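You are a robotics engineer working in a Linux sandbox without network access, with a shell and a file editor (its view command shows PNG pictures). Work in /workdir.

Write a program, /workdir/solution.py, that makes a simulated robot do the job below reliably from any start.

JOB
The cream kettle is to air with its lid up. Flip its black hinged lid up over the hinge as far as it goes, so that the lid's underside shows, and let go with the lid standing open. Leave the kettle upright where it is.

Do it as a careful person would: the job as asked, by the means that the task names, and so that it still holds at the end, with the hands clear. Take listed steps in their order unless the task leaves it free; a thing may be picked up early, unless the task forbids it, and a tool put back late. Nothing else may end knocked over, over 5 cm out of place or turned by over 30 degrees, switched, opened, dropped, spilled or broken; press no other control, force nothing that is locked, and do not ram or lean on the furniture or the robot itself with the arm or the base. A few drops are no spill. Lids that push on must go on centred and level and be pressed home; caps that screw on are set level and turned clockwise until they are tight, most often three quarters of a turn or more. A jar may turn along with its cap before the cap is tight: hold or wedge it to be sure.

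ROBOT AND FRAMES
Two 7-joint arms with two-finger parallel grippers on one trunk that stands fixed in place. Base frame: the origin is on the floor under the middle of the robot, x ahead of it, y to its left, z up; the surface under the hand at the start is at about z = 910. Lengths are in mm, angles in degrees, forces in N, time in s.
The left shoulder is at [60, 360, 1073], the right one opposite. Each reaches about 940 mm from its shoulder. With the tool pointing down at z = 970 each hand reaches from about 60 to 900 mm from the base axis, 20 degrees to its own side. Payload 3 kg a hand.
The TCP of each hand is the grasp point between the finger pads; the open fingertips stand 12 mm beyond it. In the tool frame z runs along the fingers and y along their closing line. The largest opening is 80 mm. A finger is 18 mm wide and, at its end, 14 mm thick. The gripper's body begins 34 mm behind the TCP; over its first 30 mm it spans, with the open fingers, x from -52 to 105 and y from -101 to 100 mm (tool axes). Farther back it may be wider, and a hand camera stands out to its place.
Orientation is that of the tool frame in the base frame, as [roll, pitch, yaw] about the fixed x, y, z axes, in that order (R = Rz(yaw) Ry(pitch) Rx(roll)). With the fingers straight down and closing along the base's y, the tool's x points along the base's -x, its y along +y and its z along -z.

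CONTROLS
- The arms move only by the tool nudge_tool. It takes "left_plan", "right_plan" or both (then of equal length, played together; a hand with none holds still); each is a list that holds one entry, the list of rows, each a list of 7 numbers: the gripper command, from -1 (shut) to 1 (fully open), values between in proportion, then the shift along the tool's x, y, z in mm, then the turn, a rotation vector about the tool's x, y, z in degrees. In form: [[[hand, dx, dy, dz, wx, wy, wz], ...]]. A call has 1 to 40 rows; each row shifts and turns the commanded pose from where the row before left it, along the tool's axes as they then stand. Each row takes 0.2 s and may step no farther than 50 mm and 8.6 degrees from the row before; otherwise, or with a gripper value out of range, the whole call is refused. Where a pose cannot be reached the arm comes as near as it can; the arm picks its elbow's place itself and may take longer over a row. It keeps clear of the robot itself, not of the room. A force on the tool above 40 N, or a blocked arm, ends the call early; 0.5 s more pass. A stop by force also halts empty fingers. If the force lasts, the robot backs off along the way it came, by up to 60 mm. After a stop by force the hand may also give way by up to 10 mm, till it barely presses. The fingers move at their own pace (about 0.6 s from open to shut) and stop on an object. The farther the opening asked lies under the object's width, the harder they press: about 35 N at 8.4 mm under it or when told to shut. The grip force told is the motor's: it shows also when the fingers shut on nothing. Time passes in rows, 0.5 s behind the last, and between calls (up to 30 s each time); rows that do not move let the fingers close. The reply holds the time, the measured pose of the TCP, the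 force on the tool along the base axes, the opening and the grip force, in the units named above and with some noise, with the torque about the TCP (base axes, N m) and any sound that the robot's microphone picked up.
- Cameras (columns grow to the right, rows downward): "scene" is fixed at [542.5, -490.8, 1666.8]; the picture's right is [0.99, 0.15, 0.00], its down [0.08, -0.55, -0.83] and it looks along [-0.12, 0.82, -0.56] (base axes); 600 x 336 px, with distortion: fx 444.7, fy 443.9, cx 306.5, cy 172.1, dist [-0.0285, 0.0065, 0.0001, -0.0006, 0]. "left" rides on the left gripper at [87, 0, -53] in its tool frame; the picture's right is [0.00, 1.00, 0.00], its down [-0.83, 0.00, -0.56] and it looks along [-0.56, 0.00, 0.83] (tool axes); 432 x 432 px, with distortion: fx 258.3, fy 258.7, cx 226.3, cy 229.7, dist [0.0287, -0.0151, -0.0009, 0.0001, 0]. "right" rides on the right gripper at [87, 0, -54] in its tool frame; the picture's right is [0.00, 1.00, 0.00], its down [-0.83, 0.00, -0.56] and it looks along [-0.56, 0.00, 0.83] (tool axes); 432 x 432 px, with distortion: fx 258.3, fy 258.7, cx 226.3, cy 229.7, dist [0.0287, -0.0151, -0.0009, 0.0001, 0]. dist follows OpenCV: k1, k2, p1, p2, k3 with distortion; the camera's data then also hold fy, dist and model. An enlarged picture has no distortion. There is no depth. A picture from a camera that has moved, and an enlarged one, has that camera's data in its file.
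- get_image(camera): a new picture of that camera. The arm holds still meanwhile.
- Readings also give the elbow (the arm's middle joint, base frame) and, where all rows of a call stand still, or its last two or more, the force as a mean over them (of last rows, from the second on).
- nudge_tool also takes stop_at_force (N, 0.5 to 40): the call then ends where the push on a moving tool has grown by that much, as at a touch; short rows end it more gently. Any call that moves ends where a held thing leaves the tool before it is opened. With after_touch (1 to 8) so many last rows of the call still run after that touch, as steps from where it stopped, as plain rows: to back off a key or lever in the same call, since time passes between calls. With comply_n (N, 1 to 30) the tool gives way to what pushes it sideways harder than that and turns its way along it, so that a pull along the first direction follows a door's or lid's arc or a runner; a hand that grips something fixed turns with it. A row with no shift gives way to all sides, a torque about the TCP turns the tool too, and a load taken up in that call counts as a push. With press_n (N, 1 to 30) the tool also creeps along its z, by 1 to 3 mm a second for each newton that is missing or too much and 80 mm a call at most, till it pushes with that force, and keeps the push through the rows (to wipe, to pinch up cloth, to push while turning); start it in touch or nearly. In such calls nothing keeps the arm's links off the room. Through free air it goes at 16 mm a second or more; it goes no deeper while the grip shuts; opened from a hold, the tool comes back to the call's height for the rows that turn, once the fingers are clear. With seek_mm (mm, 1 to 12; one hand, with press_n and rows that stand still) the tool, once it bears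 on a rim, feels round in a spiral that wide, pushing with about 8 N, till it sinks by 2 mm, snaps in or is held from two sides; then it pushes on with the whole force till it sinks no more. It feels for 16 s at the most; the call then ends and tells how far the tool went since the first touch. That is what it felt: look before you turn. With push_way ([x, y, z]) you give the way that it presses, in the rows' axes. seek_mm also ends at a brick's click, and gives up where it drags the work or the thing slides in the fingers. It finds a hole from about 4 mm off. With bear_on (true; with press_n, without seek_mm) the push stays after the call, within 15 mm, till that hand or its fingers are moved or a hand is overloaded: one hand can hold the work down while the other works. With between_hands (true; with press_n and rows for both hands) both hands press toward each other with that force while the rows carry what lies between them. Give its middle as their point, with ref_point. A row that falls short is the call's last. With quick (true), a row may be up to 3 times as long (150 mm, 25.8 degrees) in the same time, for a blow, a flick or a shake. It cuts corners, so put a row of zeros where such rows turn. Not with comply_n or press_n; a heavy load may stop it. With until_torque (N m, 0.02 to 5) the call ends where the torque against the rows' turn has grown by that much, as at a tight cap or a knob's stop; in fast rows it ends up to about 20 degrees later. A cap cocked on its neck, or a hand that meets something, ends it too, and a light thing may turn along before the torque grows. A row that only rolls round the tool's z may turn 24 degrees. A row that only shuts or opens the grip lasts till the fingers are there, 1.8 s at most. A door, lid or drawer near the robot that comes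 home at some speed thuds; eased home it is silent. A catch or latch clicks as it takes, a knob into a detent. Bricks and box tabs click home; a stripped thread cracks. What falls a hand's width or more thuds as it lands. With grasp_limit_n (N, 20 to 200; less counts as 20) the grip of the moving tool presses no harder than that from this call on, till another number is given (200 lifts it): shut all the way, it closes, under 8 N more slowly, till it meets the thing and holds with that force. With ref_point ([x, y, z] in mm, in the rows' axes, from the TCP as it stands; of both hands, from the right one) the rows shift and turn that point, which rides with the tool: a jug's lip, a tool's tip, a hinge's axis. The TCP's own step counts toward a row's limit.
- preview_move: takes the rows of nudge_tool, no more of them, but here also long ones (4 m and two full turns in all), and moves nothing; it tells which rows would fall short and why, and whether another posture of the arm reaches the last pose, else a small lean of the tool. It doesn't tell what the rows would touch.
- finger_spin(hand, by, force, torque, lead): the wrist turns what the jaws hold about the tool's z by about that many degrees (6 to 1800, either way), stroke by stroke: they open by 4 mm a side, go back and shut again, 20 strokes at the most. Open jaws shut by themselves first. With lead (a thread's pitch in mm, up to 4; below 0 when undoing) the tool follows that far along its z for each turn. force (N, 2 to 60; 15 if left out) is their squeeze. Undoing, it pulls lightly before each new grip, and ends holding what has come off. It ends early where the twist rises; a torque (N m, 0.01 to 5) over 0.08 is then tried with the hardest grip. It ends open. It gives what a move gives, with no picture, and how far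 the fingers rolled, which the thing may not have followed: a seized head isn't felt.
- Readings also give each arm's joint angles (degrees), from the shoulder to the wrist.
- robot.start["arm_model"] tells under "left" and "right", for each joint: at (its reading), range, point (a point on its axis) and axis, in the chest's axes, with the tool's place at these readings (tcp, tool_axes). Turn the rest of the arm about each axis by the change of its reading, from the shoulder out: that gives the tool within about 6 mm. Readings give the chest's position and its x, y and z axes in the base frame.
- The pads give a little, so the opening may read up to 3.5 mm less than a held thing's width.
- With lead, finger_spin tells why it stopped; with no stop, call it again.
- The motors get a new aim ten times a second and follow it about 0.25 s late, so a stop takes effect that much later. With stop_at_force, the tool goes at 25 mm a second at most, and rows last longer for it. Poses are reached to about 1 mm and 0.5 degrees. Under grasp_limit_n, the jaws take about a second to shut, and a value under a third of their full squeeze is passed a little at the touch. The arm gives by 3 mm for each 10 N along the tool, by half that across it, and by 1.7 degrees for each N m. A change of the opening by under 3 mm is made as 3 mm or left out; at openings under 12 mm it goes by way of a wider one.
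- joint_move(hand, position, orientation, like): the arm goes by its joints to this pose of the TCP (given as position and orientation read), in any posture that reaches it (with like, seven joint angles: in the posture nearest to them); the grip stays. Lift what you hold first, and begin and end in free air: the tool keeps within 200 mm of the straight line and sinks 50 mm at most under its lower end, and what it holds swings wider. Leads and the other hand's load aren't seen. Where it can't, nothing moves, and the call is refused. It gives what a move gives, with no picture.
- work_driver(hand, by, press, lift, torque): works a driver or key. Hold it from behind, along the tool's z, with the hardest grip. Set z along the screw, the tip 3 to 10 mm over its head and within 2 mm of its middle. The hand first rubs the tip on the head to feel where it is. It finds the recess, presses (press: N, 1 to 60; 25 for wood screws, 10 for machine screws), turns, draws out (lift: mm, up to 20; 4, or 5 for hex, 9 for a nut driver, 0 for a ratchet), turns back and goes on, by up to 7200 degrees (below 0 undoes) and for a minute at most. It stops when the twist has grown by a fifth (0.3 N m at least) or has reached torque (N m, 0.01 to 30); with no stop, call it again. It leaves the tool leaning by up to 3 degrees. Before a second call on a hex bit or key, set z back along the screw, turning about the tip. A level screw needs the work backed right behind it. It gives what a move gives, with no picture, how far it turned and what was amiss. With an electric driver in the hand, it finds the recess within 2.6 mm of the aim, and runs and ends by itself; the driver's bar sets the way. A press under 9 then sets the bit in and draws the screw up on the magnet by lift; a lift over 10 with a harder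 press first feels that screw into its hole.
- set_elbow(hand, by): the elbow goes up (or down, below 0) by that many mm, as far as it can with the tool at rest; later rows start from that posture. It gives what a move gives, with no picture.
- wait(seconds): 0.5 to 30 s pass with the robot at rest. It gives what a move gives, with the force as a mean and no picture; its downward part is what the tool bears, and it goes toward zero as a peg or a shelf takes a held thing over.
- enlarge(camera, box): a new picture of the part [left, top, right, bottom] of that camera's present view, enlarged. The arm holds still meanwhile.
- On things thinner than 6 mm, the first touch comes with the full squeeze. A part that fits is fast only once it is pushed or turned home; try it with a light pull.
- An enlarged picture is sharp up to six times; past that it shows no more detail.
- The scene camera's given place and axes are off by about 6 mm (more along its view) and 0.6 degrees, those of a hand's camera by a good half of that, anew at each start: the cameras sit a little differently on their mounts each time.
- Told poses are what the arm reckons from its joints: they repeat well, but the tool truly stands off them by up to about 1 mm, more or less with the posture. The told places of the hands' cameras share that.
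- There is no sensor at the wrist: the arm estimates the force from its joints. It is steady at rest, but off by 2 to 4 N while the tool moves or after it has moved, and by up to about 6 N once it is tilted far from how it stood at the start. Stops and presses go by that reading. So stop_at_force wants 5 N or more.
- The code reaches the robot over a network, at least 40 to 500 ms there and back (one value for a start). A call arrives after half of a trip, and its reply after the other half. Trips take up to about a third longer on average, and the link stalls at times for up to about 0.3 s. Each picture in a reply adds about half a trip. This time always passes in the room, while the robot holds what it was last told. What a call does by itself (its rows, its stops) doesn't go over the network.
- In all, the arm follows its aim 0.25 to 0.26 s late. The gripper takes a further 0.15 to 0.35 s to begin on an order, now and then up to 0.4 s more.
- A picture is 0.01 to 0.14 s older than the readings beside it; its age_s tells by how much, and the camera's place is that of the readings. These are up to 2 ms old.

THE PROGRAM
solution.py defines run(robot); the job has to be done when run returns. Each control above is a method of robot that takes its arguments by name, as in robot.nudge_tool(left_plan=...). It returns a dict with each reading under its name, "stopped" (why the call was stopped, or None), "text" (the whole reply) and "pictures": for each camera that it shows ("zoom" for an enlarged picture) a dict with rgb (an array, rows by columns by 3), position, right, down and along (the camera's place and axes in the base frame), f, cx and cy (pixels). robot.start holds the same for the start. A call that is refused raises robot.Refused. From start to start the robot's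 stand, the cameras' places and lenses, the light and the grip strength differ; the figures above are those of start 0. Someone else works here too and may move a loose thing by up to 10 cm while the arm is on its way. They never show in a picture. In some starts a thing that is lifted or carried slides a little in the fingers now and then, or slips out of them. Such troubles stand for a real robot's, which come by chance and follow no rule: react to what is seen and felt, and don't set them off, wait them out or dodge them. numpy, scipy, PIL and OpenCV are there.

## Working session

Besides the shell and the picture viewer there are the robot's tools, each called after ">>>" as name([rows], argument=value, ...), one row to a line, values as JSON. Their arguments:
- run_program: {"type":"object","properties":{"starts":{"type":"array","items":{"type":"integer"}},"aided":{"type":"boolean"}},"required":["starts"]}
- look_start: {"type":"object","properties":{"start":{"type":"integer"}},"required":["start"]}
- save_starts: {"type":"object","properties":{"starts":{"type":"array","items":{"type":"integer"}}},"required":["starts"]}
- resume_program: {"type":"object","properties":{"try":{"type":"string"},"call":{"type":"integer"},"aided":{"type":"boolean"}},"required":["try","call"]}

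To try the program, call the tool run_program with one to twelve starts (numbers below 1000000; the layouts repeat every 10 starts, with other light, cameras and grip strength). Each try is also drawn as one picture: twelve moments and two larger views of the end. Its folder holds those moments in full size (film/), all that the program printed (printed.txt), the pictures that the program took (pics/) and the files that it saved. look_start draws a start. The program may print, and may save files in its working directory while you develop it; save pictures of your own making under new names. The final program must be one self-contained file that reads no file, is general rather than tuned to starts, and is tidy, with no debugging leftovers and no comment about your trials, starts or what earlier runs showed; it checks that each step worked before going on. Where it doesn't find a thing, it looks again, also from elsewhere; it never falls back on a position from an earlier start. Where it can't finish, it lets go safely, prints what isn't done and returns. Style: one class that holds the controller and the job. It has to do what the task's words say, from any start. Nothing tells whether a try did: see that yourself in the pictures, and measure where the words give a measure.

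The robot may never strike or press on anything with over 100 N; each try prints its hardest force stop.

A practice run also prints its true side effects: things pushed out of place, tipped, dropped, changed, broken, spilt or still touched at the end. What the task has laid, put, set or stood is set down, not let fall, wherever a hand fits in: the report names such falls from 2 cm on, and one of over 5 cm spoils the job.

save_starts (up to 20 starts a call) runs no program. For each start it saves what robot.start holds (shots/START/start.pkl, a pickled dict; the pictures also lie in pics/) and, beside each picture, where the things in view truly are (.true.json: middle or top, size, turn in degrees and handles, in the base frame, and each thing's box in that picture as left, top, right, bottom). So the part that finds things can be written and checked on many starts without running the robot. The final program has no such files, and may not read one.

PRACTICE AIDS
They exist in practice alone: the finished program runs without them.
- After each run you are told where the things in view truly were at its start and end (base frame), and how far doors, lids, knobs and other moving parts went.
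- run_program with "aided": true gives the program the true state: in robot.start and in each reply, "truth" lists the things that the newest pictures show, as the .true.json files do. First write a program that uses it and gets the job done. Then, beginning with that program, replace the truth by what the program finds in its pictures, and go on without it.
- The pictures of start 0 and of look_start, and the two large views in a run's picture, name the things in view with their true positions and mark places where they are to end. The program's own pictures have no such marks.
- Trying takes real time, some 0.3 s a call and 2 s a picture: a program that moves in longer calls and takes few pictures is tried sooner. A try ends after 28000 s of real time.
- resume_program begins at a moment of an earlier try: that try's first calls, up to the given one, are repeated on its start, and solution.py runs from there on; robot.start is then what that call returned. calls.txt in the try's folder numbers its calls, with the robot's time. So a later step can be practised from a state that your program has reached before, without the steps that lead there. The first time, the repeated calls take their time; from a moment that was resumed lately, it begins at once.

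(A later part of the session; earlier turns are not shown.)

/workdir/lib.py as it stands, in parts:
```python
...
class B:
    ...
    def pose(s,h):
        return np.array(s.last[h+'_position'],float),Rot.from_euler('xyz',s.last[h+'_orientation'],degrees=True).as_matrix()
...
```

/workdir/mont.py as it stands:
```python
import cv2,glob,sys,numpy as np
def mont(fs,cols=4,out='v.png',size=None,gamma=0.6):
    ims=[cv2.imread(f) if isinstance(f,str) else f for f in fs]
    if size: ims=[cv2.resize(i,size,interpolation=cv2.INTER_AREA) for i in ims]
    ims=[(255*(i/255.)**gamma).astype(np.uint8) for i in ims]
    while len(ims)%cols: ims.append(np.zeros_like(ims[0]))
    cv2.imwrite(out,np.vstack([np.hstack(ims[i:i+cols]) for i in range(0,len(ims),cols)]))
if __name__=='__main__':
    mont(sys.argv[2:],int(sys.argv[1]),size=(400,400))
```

>>> run_program(starts=[0,1,2,3,4,5,6,7], aided=true)

```text
start 0: the program crashed; ended at 4 s after 3 calls; force stops 0; side effects: kettle lid was not taken as far as it goes; picture: runs/005_start0/film.png
truly, at the start (base frame, mm): kettle lid middle [589.0, 65.0, 1125.0], turned to -0.0 degrees (shut 0.0, open 82.0); dial middle [348.0, -200.0, 958.0], turned to 0.0 degrees (shut 0.0, open 355.0); tea infuser middle [488.0, -180.0, 965.0], turned 90.0 degrees; kettle middle [588.0, 37.0, 1024.0], turned -90.0 degrees; kettle switch middle [491.0, 13.0, 948.0], turned to 0.0 degrees (shut 0.0, open 14.0); kitchen timer middle [348.0, -200.0, 927.0], turned -90.0 degrees; kettle base plug middle [830.0, -190.0, 1090.0], turned -90.0 degrees
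truly, at the end (base frame, mm): kettle lid middle [589.0, 65.0, 1125.0], turned to -0.0 degrees (shut 0.0, open 82.0); kettle switch middle [491.0, 13.0, 948.0], turned to 0.0 degrees (shut 0.0, open 14.0); kettle middle [588.0, 37.0, 1024.0], turned -90.0 degrees; kettle base middle [588.0, 68.0, 921.0], turned -90.0 degrees; tea infuser middle [488.0, -180.0, 965.0], turned 90.0 degrees
truly, parts that move: kettle lid turns from 0 (shut) to 82 (open) degrees: -0 at the start, -0 to -0 on the way, -0 at the end; dial turns from 0 (shut) to 355 (open) degrees: 0 at the start, 0 to 0 on the way, 0 at the end; kettle switch turns from 0 (shut) to 14 (open) degrees: 0 at the start, 0 to 0 on the way, 0 at the end
Traceback (most recent call last):
  File "solution.py", line 57, in run
    go('right',[(knob+[-170,-25,20],SV)]); truth('side',zoom=[126,130,326,330])
                                           ~~~~~^^^^^^^^^^^^^^^^^^^^^^^^^^^^^^^
  File "solution.py", line 41, in truth
    print(tag,[(t['centre'],t.get('now'),t.get('tilt') ) for t in r['truth'] if t['name'] in('kettle','kettle lid')],r['right_wrist_force'])
                                                                                                                     ~^^^^^^^^^^^^^^^^^^^^^
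KeyError: 'right_wrist_force'

start 1: the program crashed; ended at 4 s after 3 calls; force stops 0; side effects: kettle lid was not taken as far as it goes; picture: runs/005_start1/film.png
truly, at the start (base frame, mm): kettle lid middle [589.0, 15.0, 1125.0], turned to -0.0 degrees (shut 0.0, open 82.0); kettle middle [588.0, -13.0, 1024.0], turned -90.0 degrees; dial middle [348.0, -250.0, 958.0], turned to 0.0 degrees (shut 0.0, open 355.0); kettle switch middle [491.0, -37.0, 948.0], turned to 0.0 degrees (shut 0.0, open 14.0); tea infuser middle [488.0, -230.0, 965.0], turned 90.0 degrees
truly, at the end (base frame, mm): kettle lid middle [589.0, 15.0, 1125.0], turned to -0.0 degrees (shut 0.0, open 82.0); kettle switch middle [491.0, -37.0, 948.0], turned to 0.0 degrees (shut 0.0, open 14.0); kettle middle [588.0, -13.0, 1024.0], turned -90.0 degrees; kettle base middle [588.0, 18.0, 921.0], turned -90.0 degrees; tea infuser middle [488.0, -230.0, 965.0], turned 90.0 degrees
truly, parts that move: kettle lid turns from 0 (shut) to 82 (open) degrees: -0 at the start, -0 to -0 on the way, -0 at the end; dial turns from 0 (shut) to 355 (open) degrees: 0 at the start, 0 to 0 on the way, 0 at the end; kettle switch turns from 0 (shut) to 14 (open) degrees: 0 at the start, 0 to 0 on the way, 0 at the end
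Traceback (most recent call last):
  File "solution.py", line 57, in run
    go('right',[(knob+[-170,-25,20],SV)]); truth('side',zoom=[126,130,326,330])
                                           ~~~~~^^^^^^^^^^^^^^^^^^^^^^^^^^^^^^^
  File "solution.py", line 41, in truth
    print(tag,[(t['centre'],t.get('now'),t.get('tilt') ) for t in r['truth'] if t['name'] in('kettle','kettle lid')],r['right_wrist_force'])
                                                                                                                     ~^^^^^^^^^^^^^^^^^^^^^
KeyError: 'right_wrist_force'

start 2: the program crashed; ended at 5 s after 3 calls; force stops 0; side effects: kettle lid was not taken as far as it goes; picture: runs/005_start2/film.png
truly, at the start (base frame, mm): kettle lid middle [589.0, -35.0, 1125.0], turned to -0.0 degrees (shut 0.0, open 82.0); kettle middle [588.0, -63.0, 1024.0], turned -90.0 degrees
truly, at the end (base frame, mm): kettle lid middle [589.0, -35.0, 1125.0], turned to -0.0 degrees (shut 0.0, open 82.0); kettle switch middle [491.0, -87.0, 948.0], turned to 0.0 degrees (shut 0.0, open 14.0); kettle middle [588.0, -63.0, 1024.0], turned -90.0 degrees; kettle base middle [588.0, -32.0, 921.0], turned -90.0 degrees; tea infuser middle [488.0, -280.0, 965.0], turned 90.0 degrees
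truly, parts that move: kettle lid turns from 0 (shut) to 82 (open) degrees: -0 at the start, -0 to -0 on the way, -0 at the end; kettle switch turns from 0 (shut) to 14 (open) degrees: 0 at the start, 0 to 0 on the way, 0 at the end; dial turns from 0 (shut) to 355 (open) degrees: 0 at the start, 0 to 0 on the way, 0 at the end
Traceback (most recent call last):
  File "solution.py", line 57, in run
    go('right',[(knob+[-170,-25,20],SV)]); truth('side',zoom=[126,130,326,330])
                                           ~~~~~^^^^^^^^^^^^^^^^^^^^^^^^^^^^^^^
  File "solution.py", line 41, in truth
    print(tag,[(t['centre'],t.get('now'),t.get('tilt') ) for t in r['truth'] if t['name'] in('kettle','kettle lid')],r['right_wrist_force'])
                                                                                                                     ~^^^^^^^^^^^^^^^^^^^^^
KeyError: 'right_wrist_force'

start 3: the program crashed; ended at 4 s after 3 calls; force stops 0; side effects: kettle lid was not taken as far as it goes; picture: runs/005_start3/film.png
truly, at the start (base frame, mm): kettle lid middle [589.0, 65.0, 1125.0], turned to -0.0 degrees (shut 0.0, open 82.0); dial middle [348.0, -200.0, 958.0], turned to 0.0 degrees (shut 0.0, open 355.0)
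truly, at the end (base frame, mm): kettle lid middle [589.0, 65.0, 1125.0], turned to -0.0 degrees (shut 0.0, open 82.0); kettle switch middle [491.0, 13.0, 948.0], turned to 0.0 degrees (shut 0.0, open 14.0); kettle middle [588.0, 37.0, 1024.0], turned -90.0 degrees; kettle base middle [588.0, 68.0, 921.0], turned -90.0 degrees
truly, parts that move: kettle lid turns from 0 (shut) to 82 (open) degrees: -0 at the start, -0 to -0 on the way, -0 at the end; dial turns from 0 (shut) to 355 (open) degrees: 0 at the start, 0 to 0 on the way, 0 at the end; kettle switch turns from 0 (shut) to 14 (open) degrees: 0 at the start, 0 to 0 on the way, 0 at the end
Traceback (most recent call last):
  File "solution.py", line 57, in run
    go('right',[(knob+[-170,-25,20],SV)]); truth('side',zoom=[126,130,326,330])
                                           ~~~~~^^^^^^^^^^^^^^^^^^^^^^^^^^^^^^^
  File "solution.py", line 41, in truth
    print(tag,[(t['centre'],t.get('now'),t.get('tilt') ) for t in r['truth'] if t['name'] in('kettle','kettle lid')],r['right_wrist_force'])
                                                                                                                     ~^^^^^^^^^^^^^^^^^^^^^
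KeyError: 'right_wrist_force'

start 4: the program crashed; ended at 4 s after 3 calls; force stops 0; side effects: kettle lid was not taken as far as it goes; picture: runs/005_start4/film.png
truly, at the start (base frame, mm): kettle lid middle [589.0, 15.0, 1125.0], turned to -0.0 degrees (shut 0.0, open 82.0); canister middle [728.0, -320.0, 1727.0], turned -90.0 degrees
truly, at the end (base frame, mm): kettle lid middle [589.0, 15.0, 1125.0], turned to -0.0 degrees (shut 0.0, open 82.0); kettle switch middle [491.0, -37.0, 948.0], turned to 0.0 degrees (shut 0.0, open 14.0); kettle middle [588.0, -13.0, 1024.0], turned -90.0 degrees; kettle base middle [588.0, 18.0, 921.0], turned -90.0 degrees
truly, parts that move: kettle lid turns from 0 (shut) to 82 (open) degrees: -0 at the start, -0 to -0 on the way, -0 at the end; kettle switch turns from 0 (shut) to 14 (open) degrees: 0 at the start, 0 to 0 on the way, 0 at the end; dial turns from 0 (shut) to 355 (open) degrees: 0 at the start, 0 to 0 on the way, 0 at the end
Traceback (most recent call last):
  File "solution.py", line 57, in run
    go('right',[(knob+[-170,-25,20],SV)]); truth('side',zoom=[126,130,326,330])
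                                           ~~~~~^^^^^^^^^^^^^^^^^^^^^^^^^^^^^^^
  File "solution.py", line 41, in truth
    print(tag,[(t['centre'],t.get('now'),t.get('tilt') ) for t in r['truth'] if t['name'] in('kettle','kettle lid')],r['right_wrist_force'])
                                                                                                                     ~^^^^^^^^^^^^^^^^^^^^^
KeyError: 'right_wrist_force'

start 5: the program crashed; ended at 4 s after 3 calls; force stops 0; side effects: kettle lid was not taken as far as it goes; picture: runs/005_start5/film.png
truly, at the start (base frame, mm): kettle lid middle [589.0, -35.0, 1125.0], turned to -0.0 degrees (shut 0.0, open 82.0); kettle middle [588.0, -63.0, 1024.0], turned -90.0 degrees; kettle base plug middle [830.0, -290.0, 1090.0], turned -90.0 degrees; tea infuser middle [488.0, -280.0, 965.0], turned 90.0 degrees; kettle switch middle [491.0, -87.0, 948.0], turned to 0.0 degrees (shut 0.0, open 14.0)
truly, at the end (base frame, mm): kettle lid middle [589.0, -35.0, 1125.0], turned to -0.0 degrees (shut 0.0, open 82.0); kettle switch middle [491.0, -87.0, 948.0], turned to 0.0 degrees (shut 0.0, open 14.0); kettle middle [588.0, -63.0, 1024.0], turned -90.0 degrees; kettle base middle [588.0, -32.0, 921.0], turned -90.0 degrees; dial middle [348.0, -300.0, 958.0], turned to 0.0 degrees (shut 0.0, open 355.0); tea infuser middle [488.0, -280.0, 965.0], turned 90.0 degrees; kitchen timer middle [348.0, -300.0, 927.0], turned -90.0 degrees
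truly, parts that move: kettle lid turns from 0 (shut) to 82 (open) degrees: -0 at the start, -0 to -0 on the way, -0 at the end; kettle switch turns from 0 (shut) to 14 (open) degrees: 0 at the start, 0 to 0 on the way, 0 at the end; dial turns from 0 (shut) to 355 (open) degrees: 0 at the start, 0 to 0 on the way, 0 at the end
Traceback (most recent call last):
  File "solution.py", line 57, in run
    go('right',[(knob+[-170,-25,20],SV)]); truth('side',zoom=[126,130,326,330])
                                           ~~~~~^^^^^^^^^^^^^^^^^^^^^^^^^^^^^^^
  File "solution.py", line 41, in truth
    print(tag,[(t['centre'],t.get('now'),t.get('tilt') ) for t in r['truth'] if t['name'] in('kettle','kettle lid')],r['right_wrist_force'])
                                                                                                                     ~^^^^^^^^^^^^^^^^^^^^^
KeyError: 'right_wrist_force'

start 6: the program crashed; ended at 5 s after 3 calls; force stops 0; side effects: kettle lid was not taken as far as it goes; picture: runs/005_start6/film.png
truly, at the start (base frame, mm): kettle lid middle [589.0, 65.0, 1125.0], turned to -0.0 degrees (shut 0.0, open 82.0)
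truly, at the end (base frame, mm): kettle lid middle [589.0, 65.0, 1125.0], turned to -0.0 degrees (shut 0.0, open 82.0); kettle switch middle [491.0, 13.0, 948.0], turned to 0.0 degrees (shut 0.0, open 14.0); kettle middle [588.0, 37.0, 1024.0], turned -90.0 degrees; kettle base middle [588.0, 68.0, 921.0], turned -90.0 degrees; dial middle [348.0, -200.0, 958.0], turned to 0.0 degrees (shut 0.0, open 355.0); tea infuser middle [488.0, -180.0, 965.0], turned 90.0 degrees; kitchen timer middle [348.0, -200.0, 927.0], turned -90.0 degrees
truly, parts that move: kettle lid turns from 0 (shut) to 82 (open) degrees: -0 at the start, -0 to -0 on the way, -0 at the end; kettle switch turns from 0 (shut) to 14 (open) degrees: 0 at the start, 0 to 0 on the way, 0 at the end; dial turns from 0 (shut) to 355 (open) degrees: 0 at the start, 0 to 0 on the way, 0 at the end; top left counter drawer slides from 0 (shut) to 475 (open) mm: 0 at the start, 0 to 0 on the way, 0 at the end
Traceback (most recent call last):
  File "solution.py", line 57, in run
    go('right',[(knob+[-170,-25,20],SV)]); truth('side',zoom=[126,130,326,330])
                                           ~~~~~^^^^^^^^^^^^^^^^^^^^^^^^^^^^^^^
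  File "solution.py", line 41, in truth
    print(tag,[(t['centre'],t.get('now'),t.get('tilt') ) for t in r['truth'] if t['name'] in('kettle','kettle lid')],r['right_wrist_force'])
                                                                                                                     ~^^^^^^^^^^^^^^^^^^^^^
KeyError: 'right_wrist_force'

start 7: the program crashed; ended at 4 s after 3 calls; force stops 0; side effects: kettle lid was not taken as far as it goes; picture: runs/005_start7/film.png
truly, at the start (base frame, mm): kettle lid middle [589.0, 15.0, 1125.0], turned to -0.0 degrees (shut 0.0, open 82.0); kettle middle [588.0, -13.0, 1024.0], turned -90.0 degrees
truly, at the end (base frame, mm): kettle lid middle [589.0, 15.0, 1125.0], turned to -0.0 degrees (shut 0.0, open 82.0); kettle switch middle [491.0, -37.0, 948.0], turned to 0.0 degrees (shut 0.0, open 14.0); kettle middle [588.0, -13.0, 1024.0], turned -90.0 degrees; kettle base middle [588.0, 18.0, 921.0], turned -90.0 degrees
truly, parts that move: kettle lid turns from 0 (shut) to 82 (open) degrees: -0 at the start, -0 to -0 on the way, -0 at the end; kettle switch turns from 0 (shut) to 14 (open) degrees: 0 at the start, 0 to 0 on the way, 0 at the end; dial turns from 0 (shut) to 355 (open) degrees: 0 at the start, 0 to 0 on the way, 0 at the end
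Traceback (most recent call last):
  File "solution.py", line 57, in run
    go('right',[(knob+[-170,-25,20],SV)]); truth('side',zoom=[126,130,326,330])
                                           ~~~~~^^^^^^^^^^^^^^^^^^^^^^^^^^^^^^^
  File "solution.py", line 41, in truth
    print(tag,[(t['centre'],t.get('now'),t.get('tilt') ) for t in r['truth'] if t['name'] in('kettle','kettle lid')],r['right_wrist_force'])
                                                                                                                     ~^^^^^^^^^^^^^^^^^^^^^
KeyError: 'right_wrist_force'
```

```bash
cd /workdir; sed -i "s/,r\['right_wrist_force'\])/,b.last['right_wrist_force'])/" solution.py; cp solution.py collect.py
```

```text
(no output)
```

>>> run_program(starts=[0], aided=true)

```text
start 0: the program ran to its end; ended at 30 s after 23 calls; force stops 0; side effects: none; picture: runs/006_start0/film.png
truly, at the start (base frame, mm): kettle lid middle [589.0, 65.0, 1125.0], turned to -0.0 degrees (shut 0.0, open 82.0); dial middle [348.0, -200.0, 958.0], turned to 0.0 degrees (shut 0.0, open 355.0); tea infuser middle [488.0, -180.0, 965.0], turned 90.0 degrees; kettle middle [588.0, 37.0, 1024.0], turned -90.0 degrees; kettle switch middle [491.0, 13.0, 948.0], turned to 0.0 degrees (shut 0.0, open 14.0); kitchen timer middle [348.0, -200.0, 927.0], turned -90.0 degrees; kettle base plug middle [830.0, -190.0, 1090.0], turned -90.0 degrees
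truly, at the end (base frame, mm): kettle lid middle [589.0, 65.0, 1125.0], turned to -0.0 degrees (shut 0.0, open 82.0); kettle middle [588.0, 37.0, 1024.0], turned -90.0 degrees; kettle switch middle [492.0, 13.0, 948.0], turned to 0.0 degrees (shut 0.0, open 14.0); kettle base plug middle [830.0, -190.0, 1090.0], turned -90.0 degrees; tea infuser middle [488.0, -180.0, 965.0], turned 90.0 degrees; kettle base middle [588.0, 68.0, 921.0], turned -90.0 degrees; kettle base cord middle [772.0, -103.0, 939.0]
truly, parts that move: kettle lid turns from 0 (shut) to 82 (open) degrees: -0 at the start, -0 to 73.2 on the way, -0 at the end; dial turns from 0 (shut) to 355 (open) degrees: 0 at the start, 0 to 0 on the way, 0 at the end; kettle switch turns from 0 (shut) to 14 (open) degrees: 0 at the start, 0 to 0 on the way, 0 at the end
side [([589.0, 65.0, 1125.0], -0.0, None), ([588.0, 37.0, 1024.0], None, 0)] [0.5, 1.8, 1.4]
front [([589.0, 65.0, 1125.0], -0.0, None), ([588.0, 37.0, 1024.0], None, 0)] [0.4, 0.2, 0.1]
top [([589.0, 65.0, 1125.0], -0.0, None), ([588.0, 37.0, 1024.0], None, 0)] [-0.3, -0.9, -0.9]
near [([589.0, 65.0, 1125.0], -0.0, None), ([588.0, 37.0, 1024.0], None, 0)] [1.2, 1.4, 0.3]
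at [([589.0, 65.0, 1125.0], -0.0, None), ([588.0, 37.0, 1024.0], None, 0)] [0.4, 2.5, -0.4]
END 74
held [([589.0, 24.0, 1180.0], 73.1, None), ([588.0, 37.0, 1024.0], None, 0)] [1.0, 5.0, -5.8]
back [([589.0, 65.0, 1125.0], -0.0, None), ([588.0, 37.0, 1024.0], None, 0)] [1.3, 4.6, -2.0]
check [([589.0, 65.0, 1125.0], -0.0, None), ([588.0, 37.0, 1024.0], None, 0)] [1.2, 4.4, -2.0]
```

>>> run_program(starts=[1,2,3,4,5,6,7], aided=true)

```text
start 1: the program ran to its end; ended at 33 s after 23 calls; force stops 0; side effects: none; picture: runs/007_start1/film.png
truly, at the start (base frame, mm): kettle lid middle [589.0, 15.0, 1125.0], turned to -0.0 degrees (shut 0.0, open 82.0); kettle middle [588.0, -13.0, 1024.0], turned -90.0 degrees; dial middle [348.0, -250.0, 958.0], turned to 0.0 degrees (shut 0.0, open 355.0); kettle switch middle [491.0, -37.0, 948.0], turned to 0.0 degrees (shut 0.0, open 14.0); tea infuser middle [488.0, -230.0, 965.0], turned 90.0 degrees
truly, at the end (base frame, mm): kettle lid middle [589.0, -35.0, 1182.0], turned to 82.0 degrees (shut 0.0, open 82.0); kettle middle [588.0, -14.0, 1024.0], turned -90.0 degrees; kettle switch middle [492.0, -38.0, 948.0], turned to 0.0 degrees (shut 0.0, open 14.0); kettle base plug middle [830.0, -240.0, 1090.0], turned -90.0 degrees; kettle base cord middle [772.0, -153.0, 939.0]; kettle base middle [588.0, 18.0, 921.0], turned -90.0 degrees
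truly, parts that move: kettle lid turns from 0 (shut) to 82 (open) degrees: -0 at the start, -0 to 82 on the way, 82 at the end; dial turns from 0 (shut) to 355 (open) degrees: 0 at the start, 0 to 0 on the way, 0 at the end; kettle switch turns from 0 (shut) to 14 (open) degrees: 0 at the start, 0 to 0 on the way, 0 at the end
side [([589.0, 15.0, 1125.0], -0.0, None), ([588.0, -13.0, 1024.0], None, 0)] [-1.0, 0.7, -0.6]
front [([589.0, 15.0, 1125.0], -0.0, None), ([588.0, -13.0, 1024.0], None, 0)] [-1.3, -0.5, -1.4]
top [([589.0, 15.0, 1125.0], -0.0, None), ([588.0, -13.0, 1024.0], None, 0)] [0.0, -0.1, -0.8]
near [([589.0, 15.0, 1125.0], -0.0, None), ([588.0, -13.0, 1024.0], None, 0)] [-1.3, -1.1, -1.1]
at [([589.0, 15.0, 1125.0], -0.0, None), ([588.0, -13.0, 1024.0], None, 0)] [0.6, -0.9, -0.4]
END 79
held [([589.0, -32.0, 1182.0], 78.1, None), ([588.0, -14.0, 1024.0], None, 0)] [-2.8, 0.1, 0.4]
back [([589.0, -35.0, 1182.0], 82.0, None), ([588.0, -14.0, 1024.0], None, 0)] [-0.1, 0.8, -2.6]
check [([589.0, -35.0, 1182.0], 82.0, None), ([588.0, -14.0, 1024.0], None, 0)] [0.3, 0.0, -2.2]

start 2: the program ran to its end; ended at 35 s after 23 calls; force stops 0; side effects: none; picture: runs/007_start2/film.png
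truly, at the start (base frame, mm): kettle lid middle [589.0, -35.0, 1125.0], turned to -0.0 degrees (shut 0.0, open 82.0); kettle middle [588.0, -63.0, 1024.0], turned -90.0 degrees
truly, at the end (base frame, mm): kettle lid middle [589.0, -35.0, 1125.0], turned to -0.0 degrees (shut 0.0, open 82.0); kettle middle [589.0, -63.0, 1024.0], turned -90.0 degrees; kettle switch middle [493.0, -88.0, 948.0], turned to 0.0 degrees (shut 0.0, open 14.0); kettle base plug middle [830.0, -290.0, 1090.0], turned -90.0 degrees; tea infuser middle [488.0, -280.0, 965.0], turned 90.0 degrees; kettle base middle [588.0, -32.0, 921.0], turned -90.0 degrees; kettle base cord middle [773.0, -202.0, 939.0]
truly, parts that move: kettle lid turns from 0 (shut) to 82 (open) degrees: -0 at the start, -0 to 73.8 on the way, -0 at the end; kettle switch turns from 0 (shut) to 14 (open) degrees: 0 at the start, 0 to 0 on the way, 0 at the end; dial turns from 0 (shut) to 355 (open) degrees: 0 at the start, 0 to 0 on the way, 0 at the end
side [([589.0, -35.0, 1125.0], -0.0, None), ([588.0, -63.0, 1024.0], None, 0)] [0.6, 0.9, -0.4]
front [([589.0, -35.0, 1125.0], -0.0, None), ([588.0, -63.0, 1024.0], None, 0)] [0.1, 0.9, -0.2]
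top [([589.0, -35.0, 1125.0], -0.0, None), ([588.0, -63.0, 1024.0], None, 0)] [-0.5, 0.3, -0.8]
near [([589.0, -35.0, 1125.0], -0.0, None), ([588.0, -63.0, 1024.0], None, 0)] [-0.8, 0.6, 0.7]
at [([589.0, -35.0, 1125.0], -0.0, None), ([588.0, -63.0, 1024.0], None, 0)] [1.1, 0.2, 1.9]
END 74
held [([590.0, -77.0, 1180.0], 73.6, None), ([589.0, -63.0, 1024.0], None, 0)] [0.5, 0.6, -4.4]
back [([589.0, -35.0, 1125.0], -0.0, None), ([589.0, -63.0, 1024.0], None, 0)] [0.6, 1.6, 2.2]
check [([589.0, -35.0, 1125.0], -0.0, None), ([589.0, -63.0, 1024.0], None, 0)] [1.0, 0.7, 2.1]

start 3: the program ran to its end; ended at 33 s after 23 calls; force stops 0; side effects: none; picture: runs/007_start3/film.png
truly, at the start (base frame, mm): kettle lid middle [589.0, 65.0, 1125.0], turned to -0.0 degrees (shut 0.0, open 82.0); dial middle [348.0, -200.0, 958.0], turned to 0.0 degrees (shut 0.0, open 355.0)
truly, at the end (base frame, mm): kettle lid middle [590.0, 14.0, 1182.0], turned to 82.0 degrees (shut 0.0, open 82.0); kettle middle [589.0, 36.0, 1024.0], turned -89.0 degrees; kettle switch middle [493.0, 11.0, 948.0], turned to 0.0 degrees (shut 0.0, open 14.0); kettle base plug middle [830.0, -190.0, 1090.0], turned -90.0 degrees; tea infuser middle [488.0, -180.0, 965.0], turned 90.0 degrees; kettle base cord middle [773.0, -103.0, 939.0]; kettle base middle [588.0, 68.0, 921.0], turned -90.0 degrees
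truly, parts that move: kettle lid turns from 0 (shut) to 82 (open) degrees: -0 at the start, -0 to 82 on the way, 82 at the end; dial turns from 0 (shut) to 355 (open) degrees: 0 at the start, 0 to 0 on the way, 0 at the end; kettle switch turns from 0 (shut) to 14 (open) degrees: 0 at the start, 0 to 0 on the way, 0 at the end
side [([589.0, 65.0, 1125.0], -0.0, None), ([588.0, 37.0, 1024.0], None, 0)] [0.1, -0.3, 2.0]
front [([589.0, 65.0, 1125.0], -0.0, None), ([588.0, 37.0, 1024.0], None, 0)] [-0.8, -1.9, 0.5]
top [([589.0, 65.0, 1125.0], -0.0, None), ([588.0, 37.0, 1024.0], None, 0)] [-0.4, -1.1, 0.8]
near [([589.0, 65.0, 1125.0], -0.0, None), ([588.0, 37.0, 1024.0], None, 0)] [-0.7, -0.8, 0.7]
at [([589.0, 65.0, 1125.0], -0.0, None), ([588.0, 37.0, 1024.0], None, 0)] [-0.5, -1.8, 0.3]
END 81
held [([590.0, 15.0, 1182.0], 80.9, None), ([589.0, 36.0, 1024.0], None, 0)] [-5.8, -0.3, -1.5]
back [([590.0, 14.0, 1182.0], 82.0, None), ([589.0, 36.0, 1024.0], None, 0)] [-3.8, -0.4, -0.9]
check [([590.0, 14.0, 1182.0], 82.0, None), ([589.0, 36.0, 1024.0], None, 0)] [-3.0, -0.3, -1.2]

start 4: the program ran to its end; ended at 30 s after 23 calls; force stops 0; side effects: none; picture: runs/007_start4/film.png
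truly, at the start (base frame, mm): kettle lid middle [589.0, 15.0, 1125.0], turned to -0.0 degrees (shut 0.0, open 82.0); canister middle [728.0, -320.0, 1727.0], turned -90.0 degrees
truly, at the end (base frame, mm): kettle lid middle [588.0, -35.0, 1182.0], turned to 81.7 degrees (shut 0.0, open 82.0); kettle middle [588.0, -13.0, 1024.0], turned -90.0 degrees; kettle switch middle [491.0, -37.0, 948.0], turned to 0.0 degrees (shut 0.0, open 14.0); kettle base plug middle [830.0, -240.0, 1090.0], turned -90.0 degrees; kettle base cord middle [772.0, -153.0, 939.0]; kettle base middle [588.0, 18.0, 921.0], turned -90.0 degrees
truly, parts that move: kettle lid turns from 0 (shut) to 82 (open) degrees: -0 at the start, -0 to 81.7 on the way, 81.7 at the end; kettle switch turns from 0 (shut) to 14 (open) degrees: 0 at the start, 0 to 0 on the way, 0 at the end; dial turns from 0 (shut) to 355 (open) degrees: 0 at the start, 0 to 0 on the way, 0 at the end
side [([589.0, 15.0, 1125.0], -0.0, None), ([588.0, -13.0, 1024.0], None, 0)] [0.8, 1.3, 1.0]
front [([589.0, 15.0, 1125.0], -0.0, None), ([588.0, -13.0, 1024.0], None, 0)] [1.9, -0.1, -1.6]
top [([589.0, 15.0, 1125.0], -0.0, None), ([588.0, -13.0, 1024.0], None, 0)] [-0.5, 2.1, -1.1]
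near [([589.0, 15.0, 1125.0], -0.0, None), ([588.0, -13.0, 1024.0], None, 0)] [1.1, -0.3, -0.3]
at [([589.0, 15.0, 1125.0], -0.0, None), ([588.0, -13.0, 1024.0], None, 0)] [0.8, 2.1, 1.9]
END 79
held [([588.0, -32.0, 1182.0], 78.4, None), ([588.0, -13.0, 1024.0], None, 0)] [3.6, 0.5, 0.4]
back [([588.0, -35.0, 1182.0], 81.7, None), ([588.0, -13.0, 1024.0], None, 0)] [3.2, 0.3, 0.3]
check [([588.0, -35.0, 1182.0], 81.7, None), ([588.0, -13.0, 1024.0], None, 0)] [2.3, 1.1, 0.5]

start 5: the program ran to its end; ended at 30 s after 23 calls; force stops 0; side effects: none; picture: runs/007_start5/film.png
truly, at the start (base frame, mm): kettle lid middle [589.0, -35.0, 1125.0], turned to -0.0 degrees (shut 0.0, open 82.0); kettle middle [588.0, -63.0, 1024.0], turned -90.0 degrees; kettle base plug middle [830.0, -290.0, 1090.0], turned -90.0 degrees; tea infuser middle [488.0, -280.0, 965.0], turned 90.0 degrees; kettle switch middle [491.0, -87.0, 948.0], turned to 0.0 degrees (shut 0.0, open 14.0)
truly, at the end (base frame, mm): kettle lid middle [589.0, -86.0, 1182.0], turned to 82.0 degrees (shut 0.0, open 82.0); kettle middle [589.0, -64.0, 1024.0], turned -90.0 degrees; kettle switch middle [492.0, -88.0, 948.0], turned to 0.0 degrees (shut 0.0, open 14.0); kettle base plug middle [830.0, -290.0, 1090.0], turned -90.0 degrees; tea infuser middle [488.0, -280.0, 965.0], turned 90.0 degrees; kettle base cord middle [772.0, -203.0, 939.0]; dial middle [348.0, -300.0, 958.0], turned to 0.0 degrees (shut 0.0, open 355.0); kettle base middle [588.0, -32.0, 921.0], turned -90.0 degrees; kitchen timer middle [348.0, -300.0, 927.0], turned -90.0 degrees
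truly, parts that move: kettle lid turns from 0 (shut) to 82 (open) degrees: -0 at the start, -0 to 82 on the way, 82 at the end; kettle switch turns from 0 (shut) to 14 (open) degrees: 0 at the start, 0 to 0 on the way, 0 at the end; dial turns from 0 (shut) to 355 (open) degrees: 0 at the start, 0 to 0 on the way, 0 at the end
side [([589.0, -35.0, 1125.0], -0.0, None), ([588.0, -63.0, 1024.0], None, 0)] [1.3, -0.3, 1.9]
front [([589.0, -35.0, 1125.0], -0.0, None), ([588.0, -63.0, 1024.0], None, 0)] [-1.8, -1.3, 1.7]
top [([589.0, -35.0, 1125.0], -0.0, None), ([588.0, -63.0, 1024.0], None, 0)] [-1.7, -1.0, 1.4]
near [([589.0, -35.0, 1125.0], -0.0, None), ([588.0, -63.0, 1024.0], None, 0)] [-0.2, -0.8, 0.8]
at [([589.0, -35.0, 1125.0], -0.0, None), ([588.0, -63.0, 1024.0], None, 0)] [-0.4, -1.1, 0.0]
END 81
held [([589.0, -84.0, 1182.0], 80.4, None), ([589.0, -64.0, 1024.0], None, 0)] [-2.3, 0.7, -7.6]
back [([589.0, -86.0, 1182.0], 82.0, None), ([589.0, -64.0, 1024.0], None, 0)] [-1.7, -1.5, -1.0]
check [([589.0, -86.0, 1182.0], 82.0, None), ([589.0, -64.0, 1024.0], None, 0)] [-1.8, 0.9, -1.4]

start 6: the program ran to its end; ended at 35 s after 23 calls; force stops 0; side effects: none; picture: runs/007_start6/film.png
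truly, at the start (base frame, mm): kettle lid middle [589.0, 65.0, 1125.0], turned to -0.0 degrees (shut 0.0, open 82.0)
truly, at the end (base frame, mm): kettle lid middle [588.0, 14.0, 1182.0], turned to 82.0 degrees (shut 0.0, open 82.0); kettle middle [588.0, 36.0, 1024.0], turned -90.0 degrees; kettle switch middle [491.0, 12.0, 948.0], turned to 0.0 degrees (shut 0.0, open 14.0); kettle base plug middle [830.0, -190.0, 1090.0], turned -90.0 degrees; tea infuser middle [488.0, -180.0, 965.0], turned 90.0 degrees; kettle base cord middle [772.0, -103.0, 939.0]; kettle base middle [588.0, 68.0, 921.0], turned -90.0 degrees
truly, parts that move: kettle lid turns from 0 (shut) to 82 (open) degrees: -0 at the start, -0 to 82 on the way, 82 at the end; kettle switch turns from 0 (shut) to 14 (open) degrees: 0 at the start, 0 to 0 on the way, 0 at the end; dial turns from 0 (shut) to 355 (open) degrees: 0 at the start, 0 to 0 on the way, 0 at the end; top left counter drawer slides from 0 (shut) to 475 (open) mm: 0 at the start, 0 to 0 on the way, 0 at the end
side [([589.0, 65.0, 1125.0], -0.0, None), ([588.0, 37.0, 1024.0], None, 0)] [0.6, -0.4, -1.9]
front [([589.0, 65.0, 1125.0], -0.0, None), ([588.0, 37.0, 1024.0], None, 0)] [-0.9, 0.2, 0.8]
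top [([589.0, 65.0, 1125.0], -0.0, None), ([588.0, 37.0, 1024.0], None, 0)] [0.3, -0.6, 0.2]
near [([589.0, 65.0, 1125.0], -0.0, None), ([588.0, 37.0, 1024.0], None, 0)] [-0.5, 0.8, 0.5]
at [([589.0, 65.0, 1125.0], -0.0, None), ([588.0, 37.0, 1024.0], None, 0)] [-0.4, 0.7, 1.0]
END 81
held [([588.0, 16.0, 1182.0], 80.2, None), ([588.0, 36.0, 1024.0], None, 0)] [-2.2, -0.6, 0.7]
back [([588.0, 14.0, 1182.0], 82.0, None), ([588.0, 36.0, 1024.0], None, 0)] [-2.1, 0.9, 3.1]
check [([588.0, 14.0, 1182.0], 82.0, None), ([588.0, 36.0, 1024.0], None, 0)] [-3.3, -0.7, 0.9]

start 7: the program ran to its end; ended at 29 s after 23 calls; force stops 0; side effects: none; picture: runs/007_start7/film.png
truly, at the start (base frame, mm): kettle lid middle [589.0, 15.0, 1125.0], turned to -0.0 degrees (shut 0.0, open 82.0); kettle middle [588.0, -13.0, 1024.0], turned -90.0 degrees
truly, at the end (base frame, mm): kettle lid middle [588.0, -35.0, 1182.0], turned to 82.0 degrees (shut 0.0, open 82.0); kettle middle [588.0, -13.0, 1024.0], turned -90.0 degrees; kettle switch middle [491.0, -37.0, 948.0], turned to 0.0 degrees (shut 0.0, open 14.0); kettle base plug middle [830.0, -240.0, 1090.0], turned -90.0 degrees; tea infuser middle [488.0, -230.0, 965.0], turned 90.0 degrees; kettle base cord middle [773.0, -152.0, 939.0]; kettle base middle [588.0, 18.0, 921.0], turned -90.0 degrees
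truly, parts that move: kettle lid turns from 0 (shut) to 82 (open) degrees: -0 at the start, -0 to 82 on the way, 82 at the end; kettle switch turns from 0 (shut) to 14 (open) degrees: 0 at the start, 0 to 0 on the way, 0 at the end; dial turns from 0 (shut) to 355 (open) degrees: 0 at the start, 0 to 0 on the way, 0 at the end
side [([589.0, 15.0, 1125.0], -0.0, None), ([588.0, -13.0, 1024.0], None, 0)] [2.0, -0.5, 0.2]
front [([589.0, 15.0, 1125.0], -0.0, None), ([588.0, -13.0, 1024.0], None, 0)] [0.3, 0.1, -0.4]
top [([589.0, 15.0, 1125.0], -0.0, None), ([588.0, -13.0, 1024.0], None, 0)] [0.8, -0.2, 0.0]
near [([589.0, 15.0, 1125.0], -0.0, None), ([588.0, -13.0, 1024.0], None, 0)] [0.7, 1.0, 0.4]
at [([589.0, 15.0, 1125.0], -0.0, None), ([588.0, -13.0, 1024.0], None, 0)] [0.7, -0.2, 0.7]
END 81
held [([588.0, -34.0, 1182.0], 80.9, None), ([588.0, -13.0, 1024.0], None, 0)] [1.7, -0.9, -0.4]
back [([588.0, -35.0, 1182.0], 82.0, None), ([588.0, -13.0, 1024.0], None, 0)] [2.3, 0.2, 0.6]
check [([588.0, -35.0, 1182.0], 82.0, None), ([588.0, -13.0, 1024.0], None, 0)] [2.4, 0.2, 0.7]
```

```bash
cd /workdir; cat > data.py <<'E'
import pickle,glob,numpy as np,cv2
DS=[pickle.load(open(f,'rb')) for f in ['runs/006_start0/S.pkl']+[f'runs/007_start{i}/S.pkl' for i in range(1,8)]]
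def pic(S,tag):
    P=S[tag]['pictures']; return P['right'] if tag=='start' else list(P.values())[0]
def lid(S,tag):
    return [t for t in S[tag]['truth'] if t['name']=='kettle lid'][0]
E
python3 - <<'E'
from data import *
from mont import mont
S=DS[1]
print({k:v for k,v in pic(S,'side').items() if k!='rgb'}); print(S['side'].keys(), S['side']['text'])
mont([pic(S,t)['rgb'][:,:,::-1] for t in ['side','sidez','front','top','topz','near','at','held','back','check','checkz','start']],4)
E
```

```text
{'position': array([ 319.8,    6.8, 1139.1]), 'right': array([ 0.0024,  1.    , -0.001 ]), 'down': array([1.334e-01, 7.000e-04, 9.910e-01]), 'along': array([ 0.991 , -0.0025, -0.1334]), 'f': 258.3, 'cx': 226.3, 'cy': 229.7, 'fy': 258.7, 'dist': array([ 0.0287, -0.0151, -0.0009,  0.0001,  0.    ]), 'model': 'radial', 'age_s': 0.055}
dict_keys(['stopped', 'text', 'taken', 'truth', 'pictures']) taken
```

View /workdir/v.png

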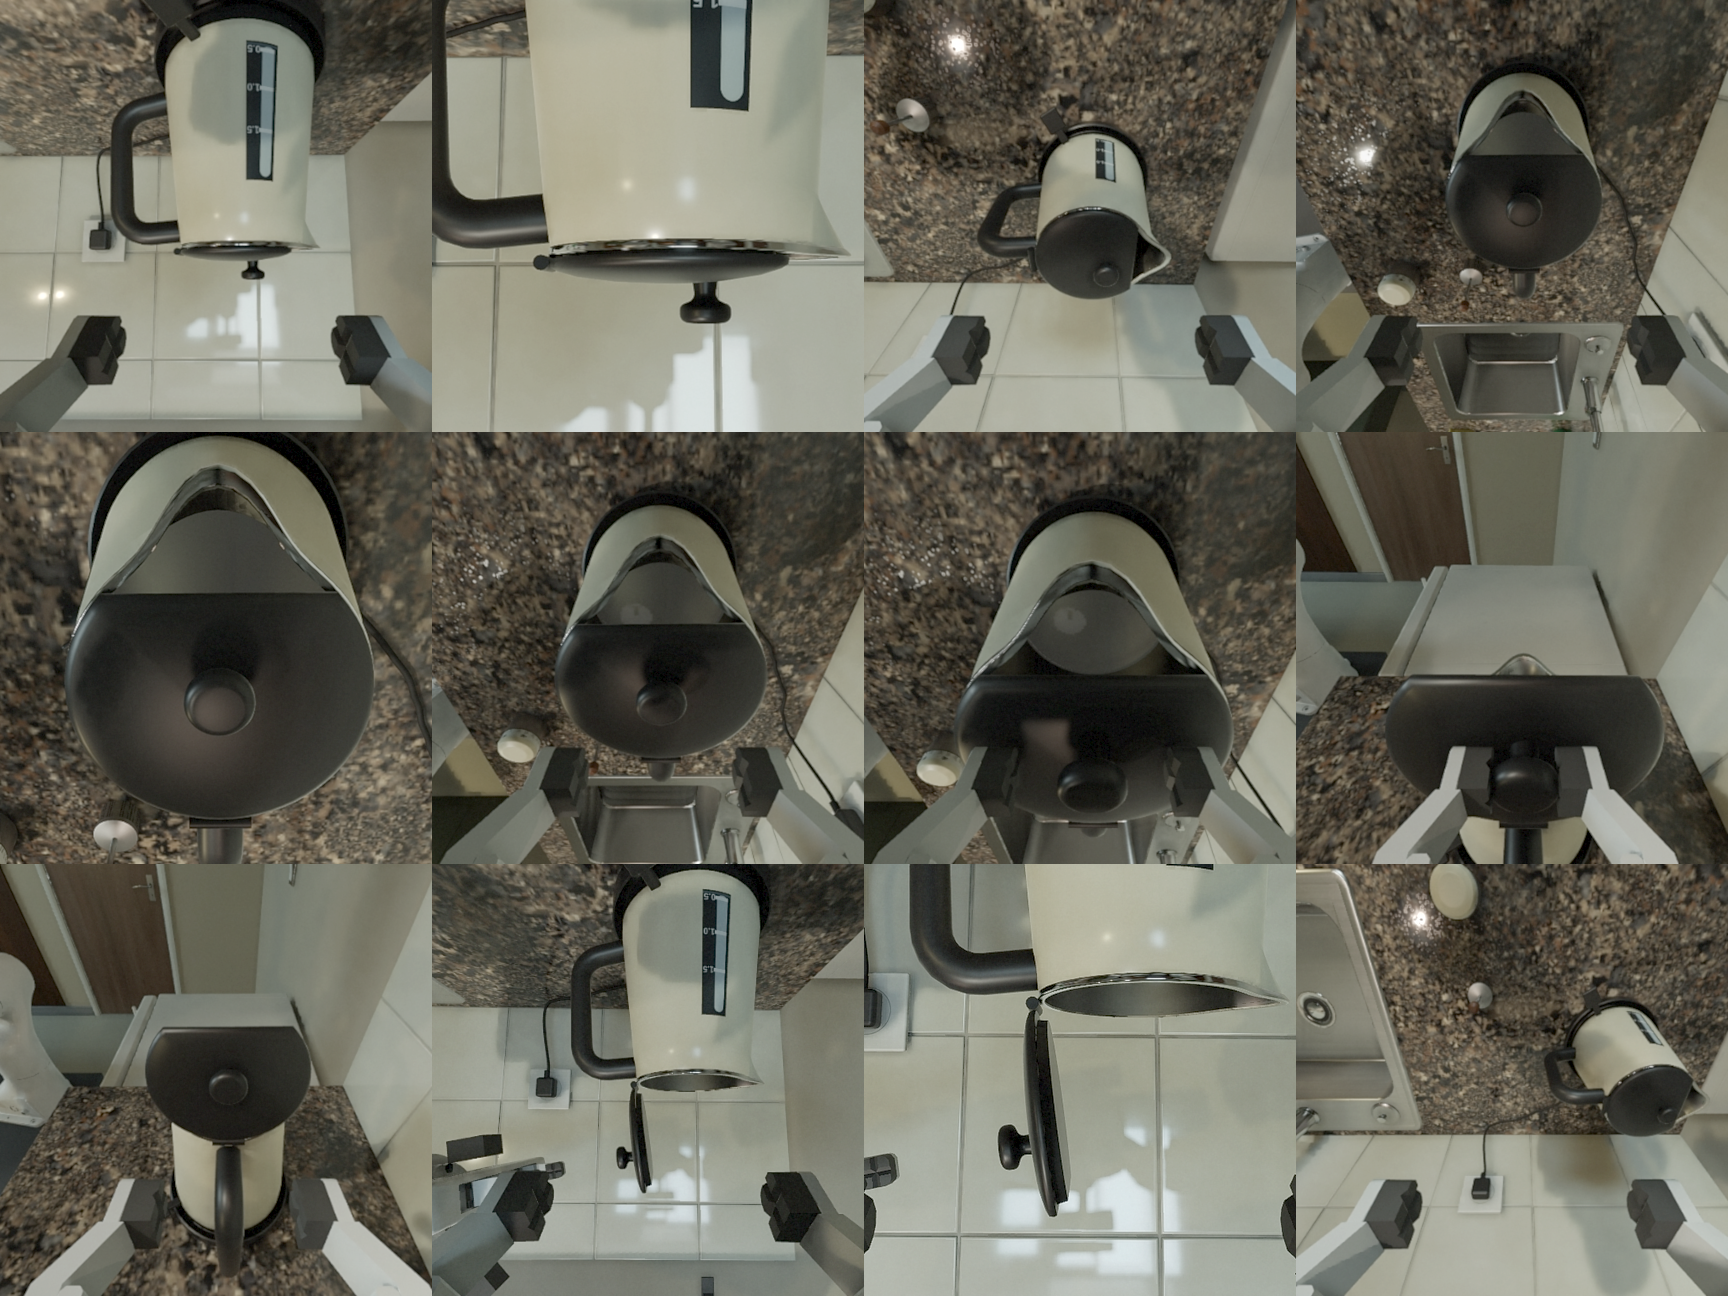

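```bash
cd /workdir; cat > model.py <<'E'
import numpy as np, cv2
from scipy.spatial.transform import Rotation as Rot
from scipy.optimize import least_squares
from scipy.ndimage import map_coordinates
SH=dict(r0=76,r1=68,r2=60,fr=76,fz=12,nr=60,nz=190,g0=64,g1=86,gz0=24,gz1=142,gs=0.0,
  ku=12.7,kr=12,kz=221,kh=5,sr=5,lu=0,lr=59,lz=200,lh=7,cu=42,cz=203,hu=-126,hu2=-126,hr=10,hz0=45,hz1=180,hs0=0,hs1=0)
HINGE=np.array([-61.8,0,199.])
def ring(a): a=np.radians(a); return np.stack([np.cos(a),np.sin(a),0*a],-1)
Z=np.array([0,0,1.])
def unit(v): return v/np.linalg.norm(v,axis=-1,keepdims=True)
def build(s):
    parts=[]
    def add(name,P,N,B,sil,lid=False):
        P,N,B=[x.reshape(-1,3) for x in np.broadcast_arrays(P,N,B)]
        parts.append((name,P,unit(N),unit(B),sil,lid))
    c=np.polyfit([15,100,185],[s['r0'],s['r1'],s['r2']],2); rad=lambda z:np.polyval(c,z); slope=lambda z:np.polyval(np.polyder(c),z)
    def wall(a,z):
        a,z=np.broadcast_arrays(np.asarray(a,float),np.asarray(z,float))
        return ring(a)*rad(z)[...,None]+Z*z[...,None], ring(a)-Z*slope(z)[...,None]
    a,z=np.meshgrid(np.arange(0,360,3.),np.arange(22,180,6.))
    k=(z<150)|(np.cos(np.radians(a))<0.6)
    P,N=wall(a[k],z[k]); add('body',P,N,-N,True)
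    a=np.arange(0,360,4.); add('foot',ring(a)*s['fr']+Z*s['fz'],ring(a)+0.1*Z,Z,False)
    a=np.arange(60,301,4.); add('neck',ring(a)*s['nr']+Z*s['nz'],ring(a)+0.1*Z,-Z,False)
    z=np.linspace(30,136,16); gs=s['gs']*(z-83)/53
    for g,sg in((s['g0']-gs,-1),(s['g1']+gs,1)):
        P,N=wall(g,z); add('gauge',P,N,ring(g+90*sg),False)
    a=np.linspace(s['g0']+3,s['g1']-3,5)
    for g,sg in((s['gz0'],-1),(s['gz1'],1)):
        P,N=wall(a,g); add('gauge',P,N,Z*sg,False)
    a=np.arange(0,360,6.)[:,None,None]; R=ring(a[...,0])
    # knob head: flat ellipsoid-like torus
    e=np.radians(np.arange(-40,91,6.))[None,:,None]
    N=R*np.cos(e)+Z*np.sin(e)
    add('knob',np.array([s['ku'],0,s['kz']])+R*(s['kr']-s['kh'])+N*s['kh'],N,N,True,True)
    add('stem',np.array([s['ku'],0,0])+R*s['sr']+Z*np.array([210,212.])[None,:,None],R,R,True,True)
    e=np.radians(np.arange(-30,80,5.))[None,:,None]
    a=np.arange(50,311,4.)[:,None]; R=ring(a)
    P=np.array([s['lu'],0,s['lz']])+R*s['lr']*np.cos(e)+Z*s['lh']*np.sin(e)
    P,N=np.broadcast_arrays(P,R*np.cos(e)/s['lr']+Z*np.sin(e)/s['lh'])
    add('lid',ring(a[:,0])*s['lr']+[s['lu'],0,s['lz']],Z+0*ring(a[:,0]),ring(a[:,0]),False,True)
    v=np.linspace(-32,32,17)[:,None]
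    add('chord',np.array([s['cu'],0,s['cz']])+v*[0,1,0],Z,np.array([1.,0,0]),False,True)
    # handle
    b=np.radians(np.arange(0,360,8.))[None,:,None]; V=np.array([0,1.,0]); U=np.array([1.,0,0])
    t=np.linspace(0,1,12)[:,None,None]
    N=U*np.cos(b)+V*np.sin(b); add('handle',U*(s['hu']+t*(s['hu2']-s['hu']))+Z*(75+t*80)+N*s['hr'],N,N,True)
    t=np.linspace(0,1,4)[:,None,None]; N=Z*np.cos(b)+V*np.sin(b)
    add('harm',U*(-75-25*t)+Z*(s['hz1']+t*s['hs1'])+N*s['hr'],N,N,True)
    add('harm',U*(-82-18*t)+Z*(s['hz0']+t*s['hs0'])+N*s['hr'],N,N,True)
    M=dict(P=np.vstack([p[1] for p in parts]),N=np.vstack([p[2] for p in parts]),B=np.vstack([p[3] for p in parts]))
    for k,i in(('name',0),('sil',4),('lid',5)): M[k]=np.concatenate([[p[i]]*len(p[1]) for p in parts])
    return M
class View:
    def __init__(s,p):
        s.K=np.array([[p['f'],0,p['cx']],[0,p.get('fy',p['f']),p['cy']],[0,0,1.]])
        s.rgb=cv2.undistort(p['rgb'],s.K,np.array(p.get('dist',[0,0,0,0.]),float))
        s.g=cv2.GaussianBlur(s.rgb.astype(np.float32).mean(2),(0,0),0.7)
        s.c=np.array(p['position'],float); s.R=np.column_stack([p['right'],p['down'],p['along']])
    def frame(s,pose,mount):
        Rk=Rot.from_euler('z',pose[3],degrees=True).as_matrix()
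        return Rk.T@(s.c+s.R@mount[:3]-pose[:3]),Rk.T@s.R@Rot.from_rotvec(mount[3:],degrees=True).as_matrix()
    def proj(s,P,pose,mount):
        c,R=s.frame(pose,mount); X=(P-c)@R
        return X[:,:2]/X[:,2:]*s.K[[0,1],[0,1]]+s.K[:2,2]
def swing(M,ang):
    Q=Rot.from_euler('y',-ang,degrees=True).as_matrix(); l=M['lid'][:,None]
    return np.where(l,(M['P']-HINGE)@Q.T+HINGE,M['P']),np.where(l,M['N']@Q.T,M['N']),np.where(l,M['B']@Q.T,M['B'])
def match(v,M,pose,mount,w):
    c,R=v.frame(pose,mount); P,N,B=swing(M,pose[4])
    d=unit(c-P); f=(d*N).sum(1)
    idx=np.flatnonzero(np.where(M['sil'],abs(f)<0.035,f>0.15))
    P,N,B,d=P[idx],N[idx],B[idx],d[idx]
    Q=P[:,None]+d[:,None]*np.arange(6,200,8.)[None,:,None]
    hid=((np.hypot(Q[...,0],Q[...,1])<76-Q[...,2]*0.087-1)&(Q[...,2]>0)&(Q[...,2]<200)).any(1)
    m=np.where(M['sil'][idx,None],B,np.cross(d,np.cross(B,N)))
    m=m*np.sign((m*B).sum(1))[:,None]
    n=unit((m@R)[:,:2]); p=v.proj(P,pose,mount)
    ok=~hid&(p>w+3).all(1)&(p<v.g.shape[0]-w-4).all(1)
    idx,p,n=idx[ok],p[ok],n[ok]
    o=np.arange(-w-1,w+1.01,0.5); t=n[:,::-1]*[1,-1]
    q=p[:,None,None]+n[:,None,None]*o[None,:,None,None]+t[:,None,None]*np.array([-1.5,0,1.5])[None,None,:,None]
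    I=map_coordinates(v.g,[q[...,1],q[...,0]],order=1).mean(2)
    G=I[:,2:]-I[:,:-2]; o=o[1:-1]; rel=G/(I[:,1:-1]+15)
    peak=(G[:,1:-1]>=G[:,2:])&(G[:,1:-1]>G[:,:-2])
    sc=np.where(peak,np.minimum(rel[:,1:-1],0.35),0)*np.exp(-0.5*(o[1:-1]/w)**2)
    j=sc.argmax(1)+1; i=np.arange(len(j))
    a,b,cc=G[i,j-1],G[i,j],G[i,j+1]
    off=o[j]+0.25*np.clip((a-cc)/np.minimum(a-2*b+cc,-1e-6),-2,2)
    st=np.where(peak[i,j-1],rel[i,j],0)
    return idx,p,n,off,st
def overlay(v,M,pose,mount,w=3,sc=2):
    idx,p,n,off,st=match(v,M,pose,mount,w)
    im=cv2.resize((255*(v.rgb[:,:,::-1]/255.)**0.6).astype(np.uint8),None,fx=sc,fy=sc,interpolation=cv2.INTER_CUBIC)
    for q,o,s in zip(p,off,st):
        col=(0,0,255) if s<0.08 else (0,255,0) if abs(o)<1 else (0,200,255)
        cv2.circle(im,tuple(np.round((q+0.5)*sc-0.5).astype(int)),1,col,-1)
    return im
E
python3 - <<'E'
from data import *
from model import *
from mont import mont
M=build(SH); print(len(M['P']))
S=DS[1]; pose=np.array([588.3,18.3,926,90,0]); z=np.zeros(6)
mont([overlay(View(pic(S,t)),M,pose,z) for t in ['side','sidez','front','top']],2,gamma=1,size=(720,720))
E
```

```text
5681
```

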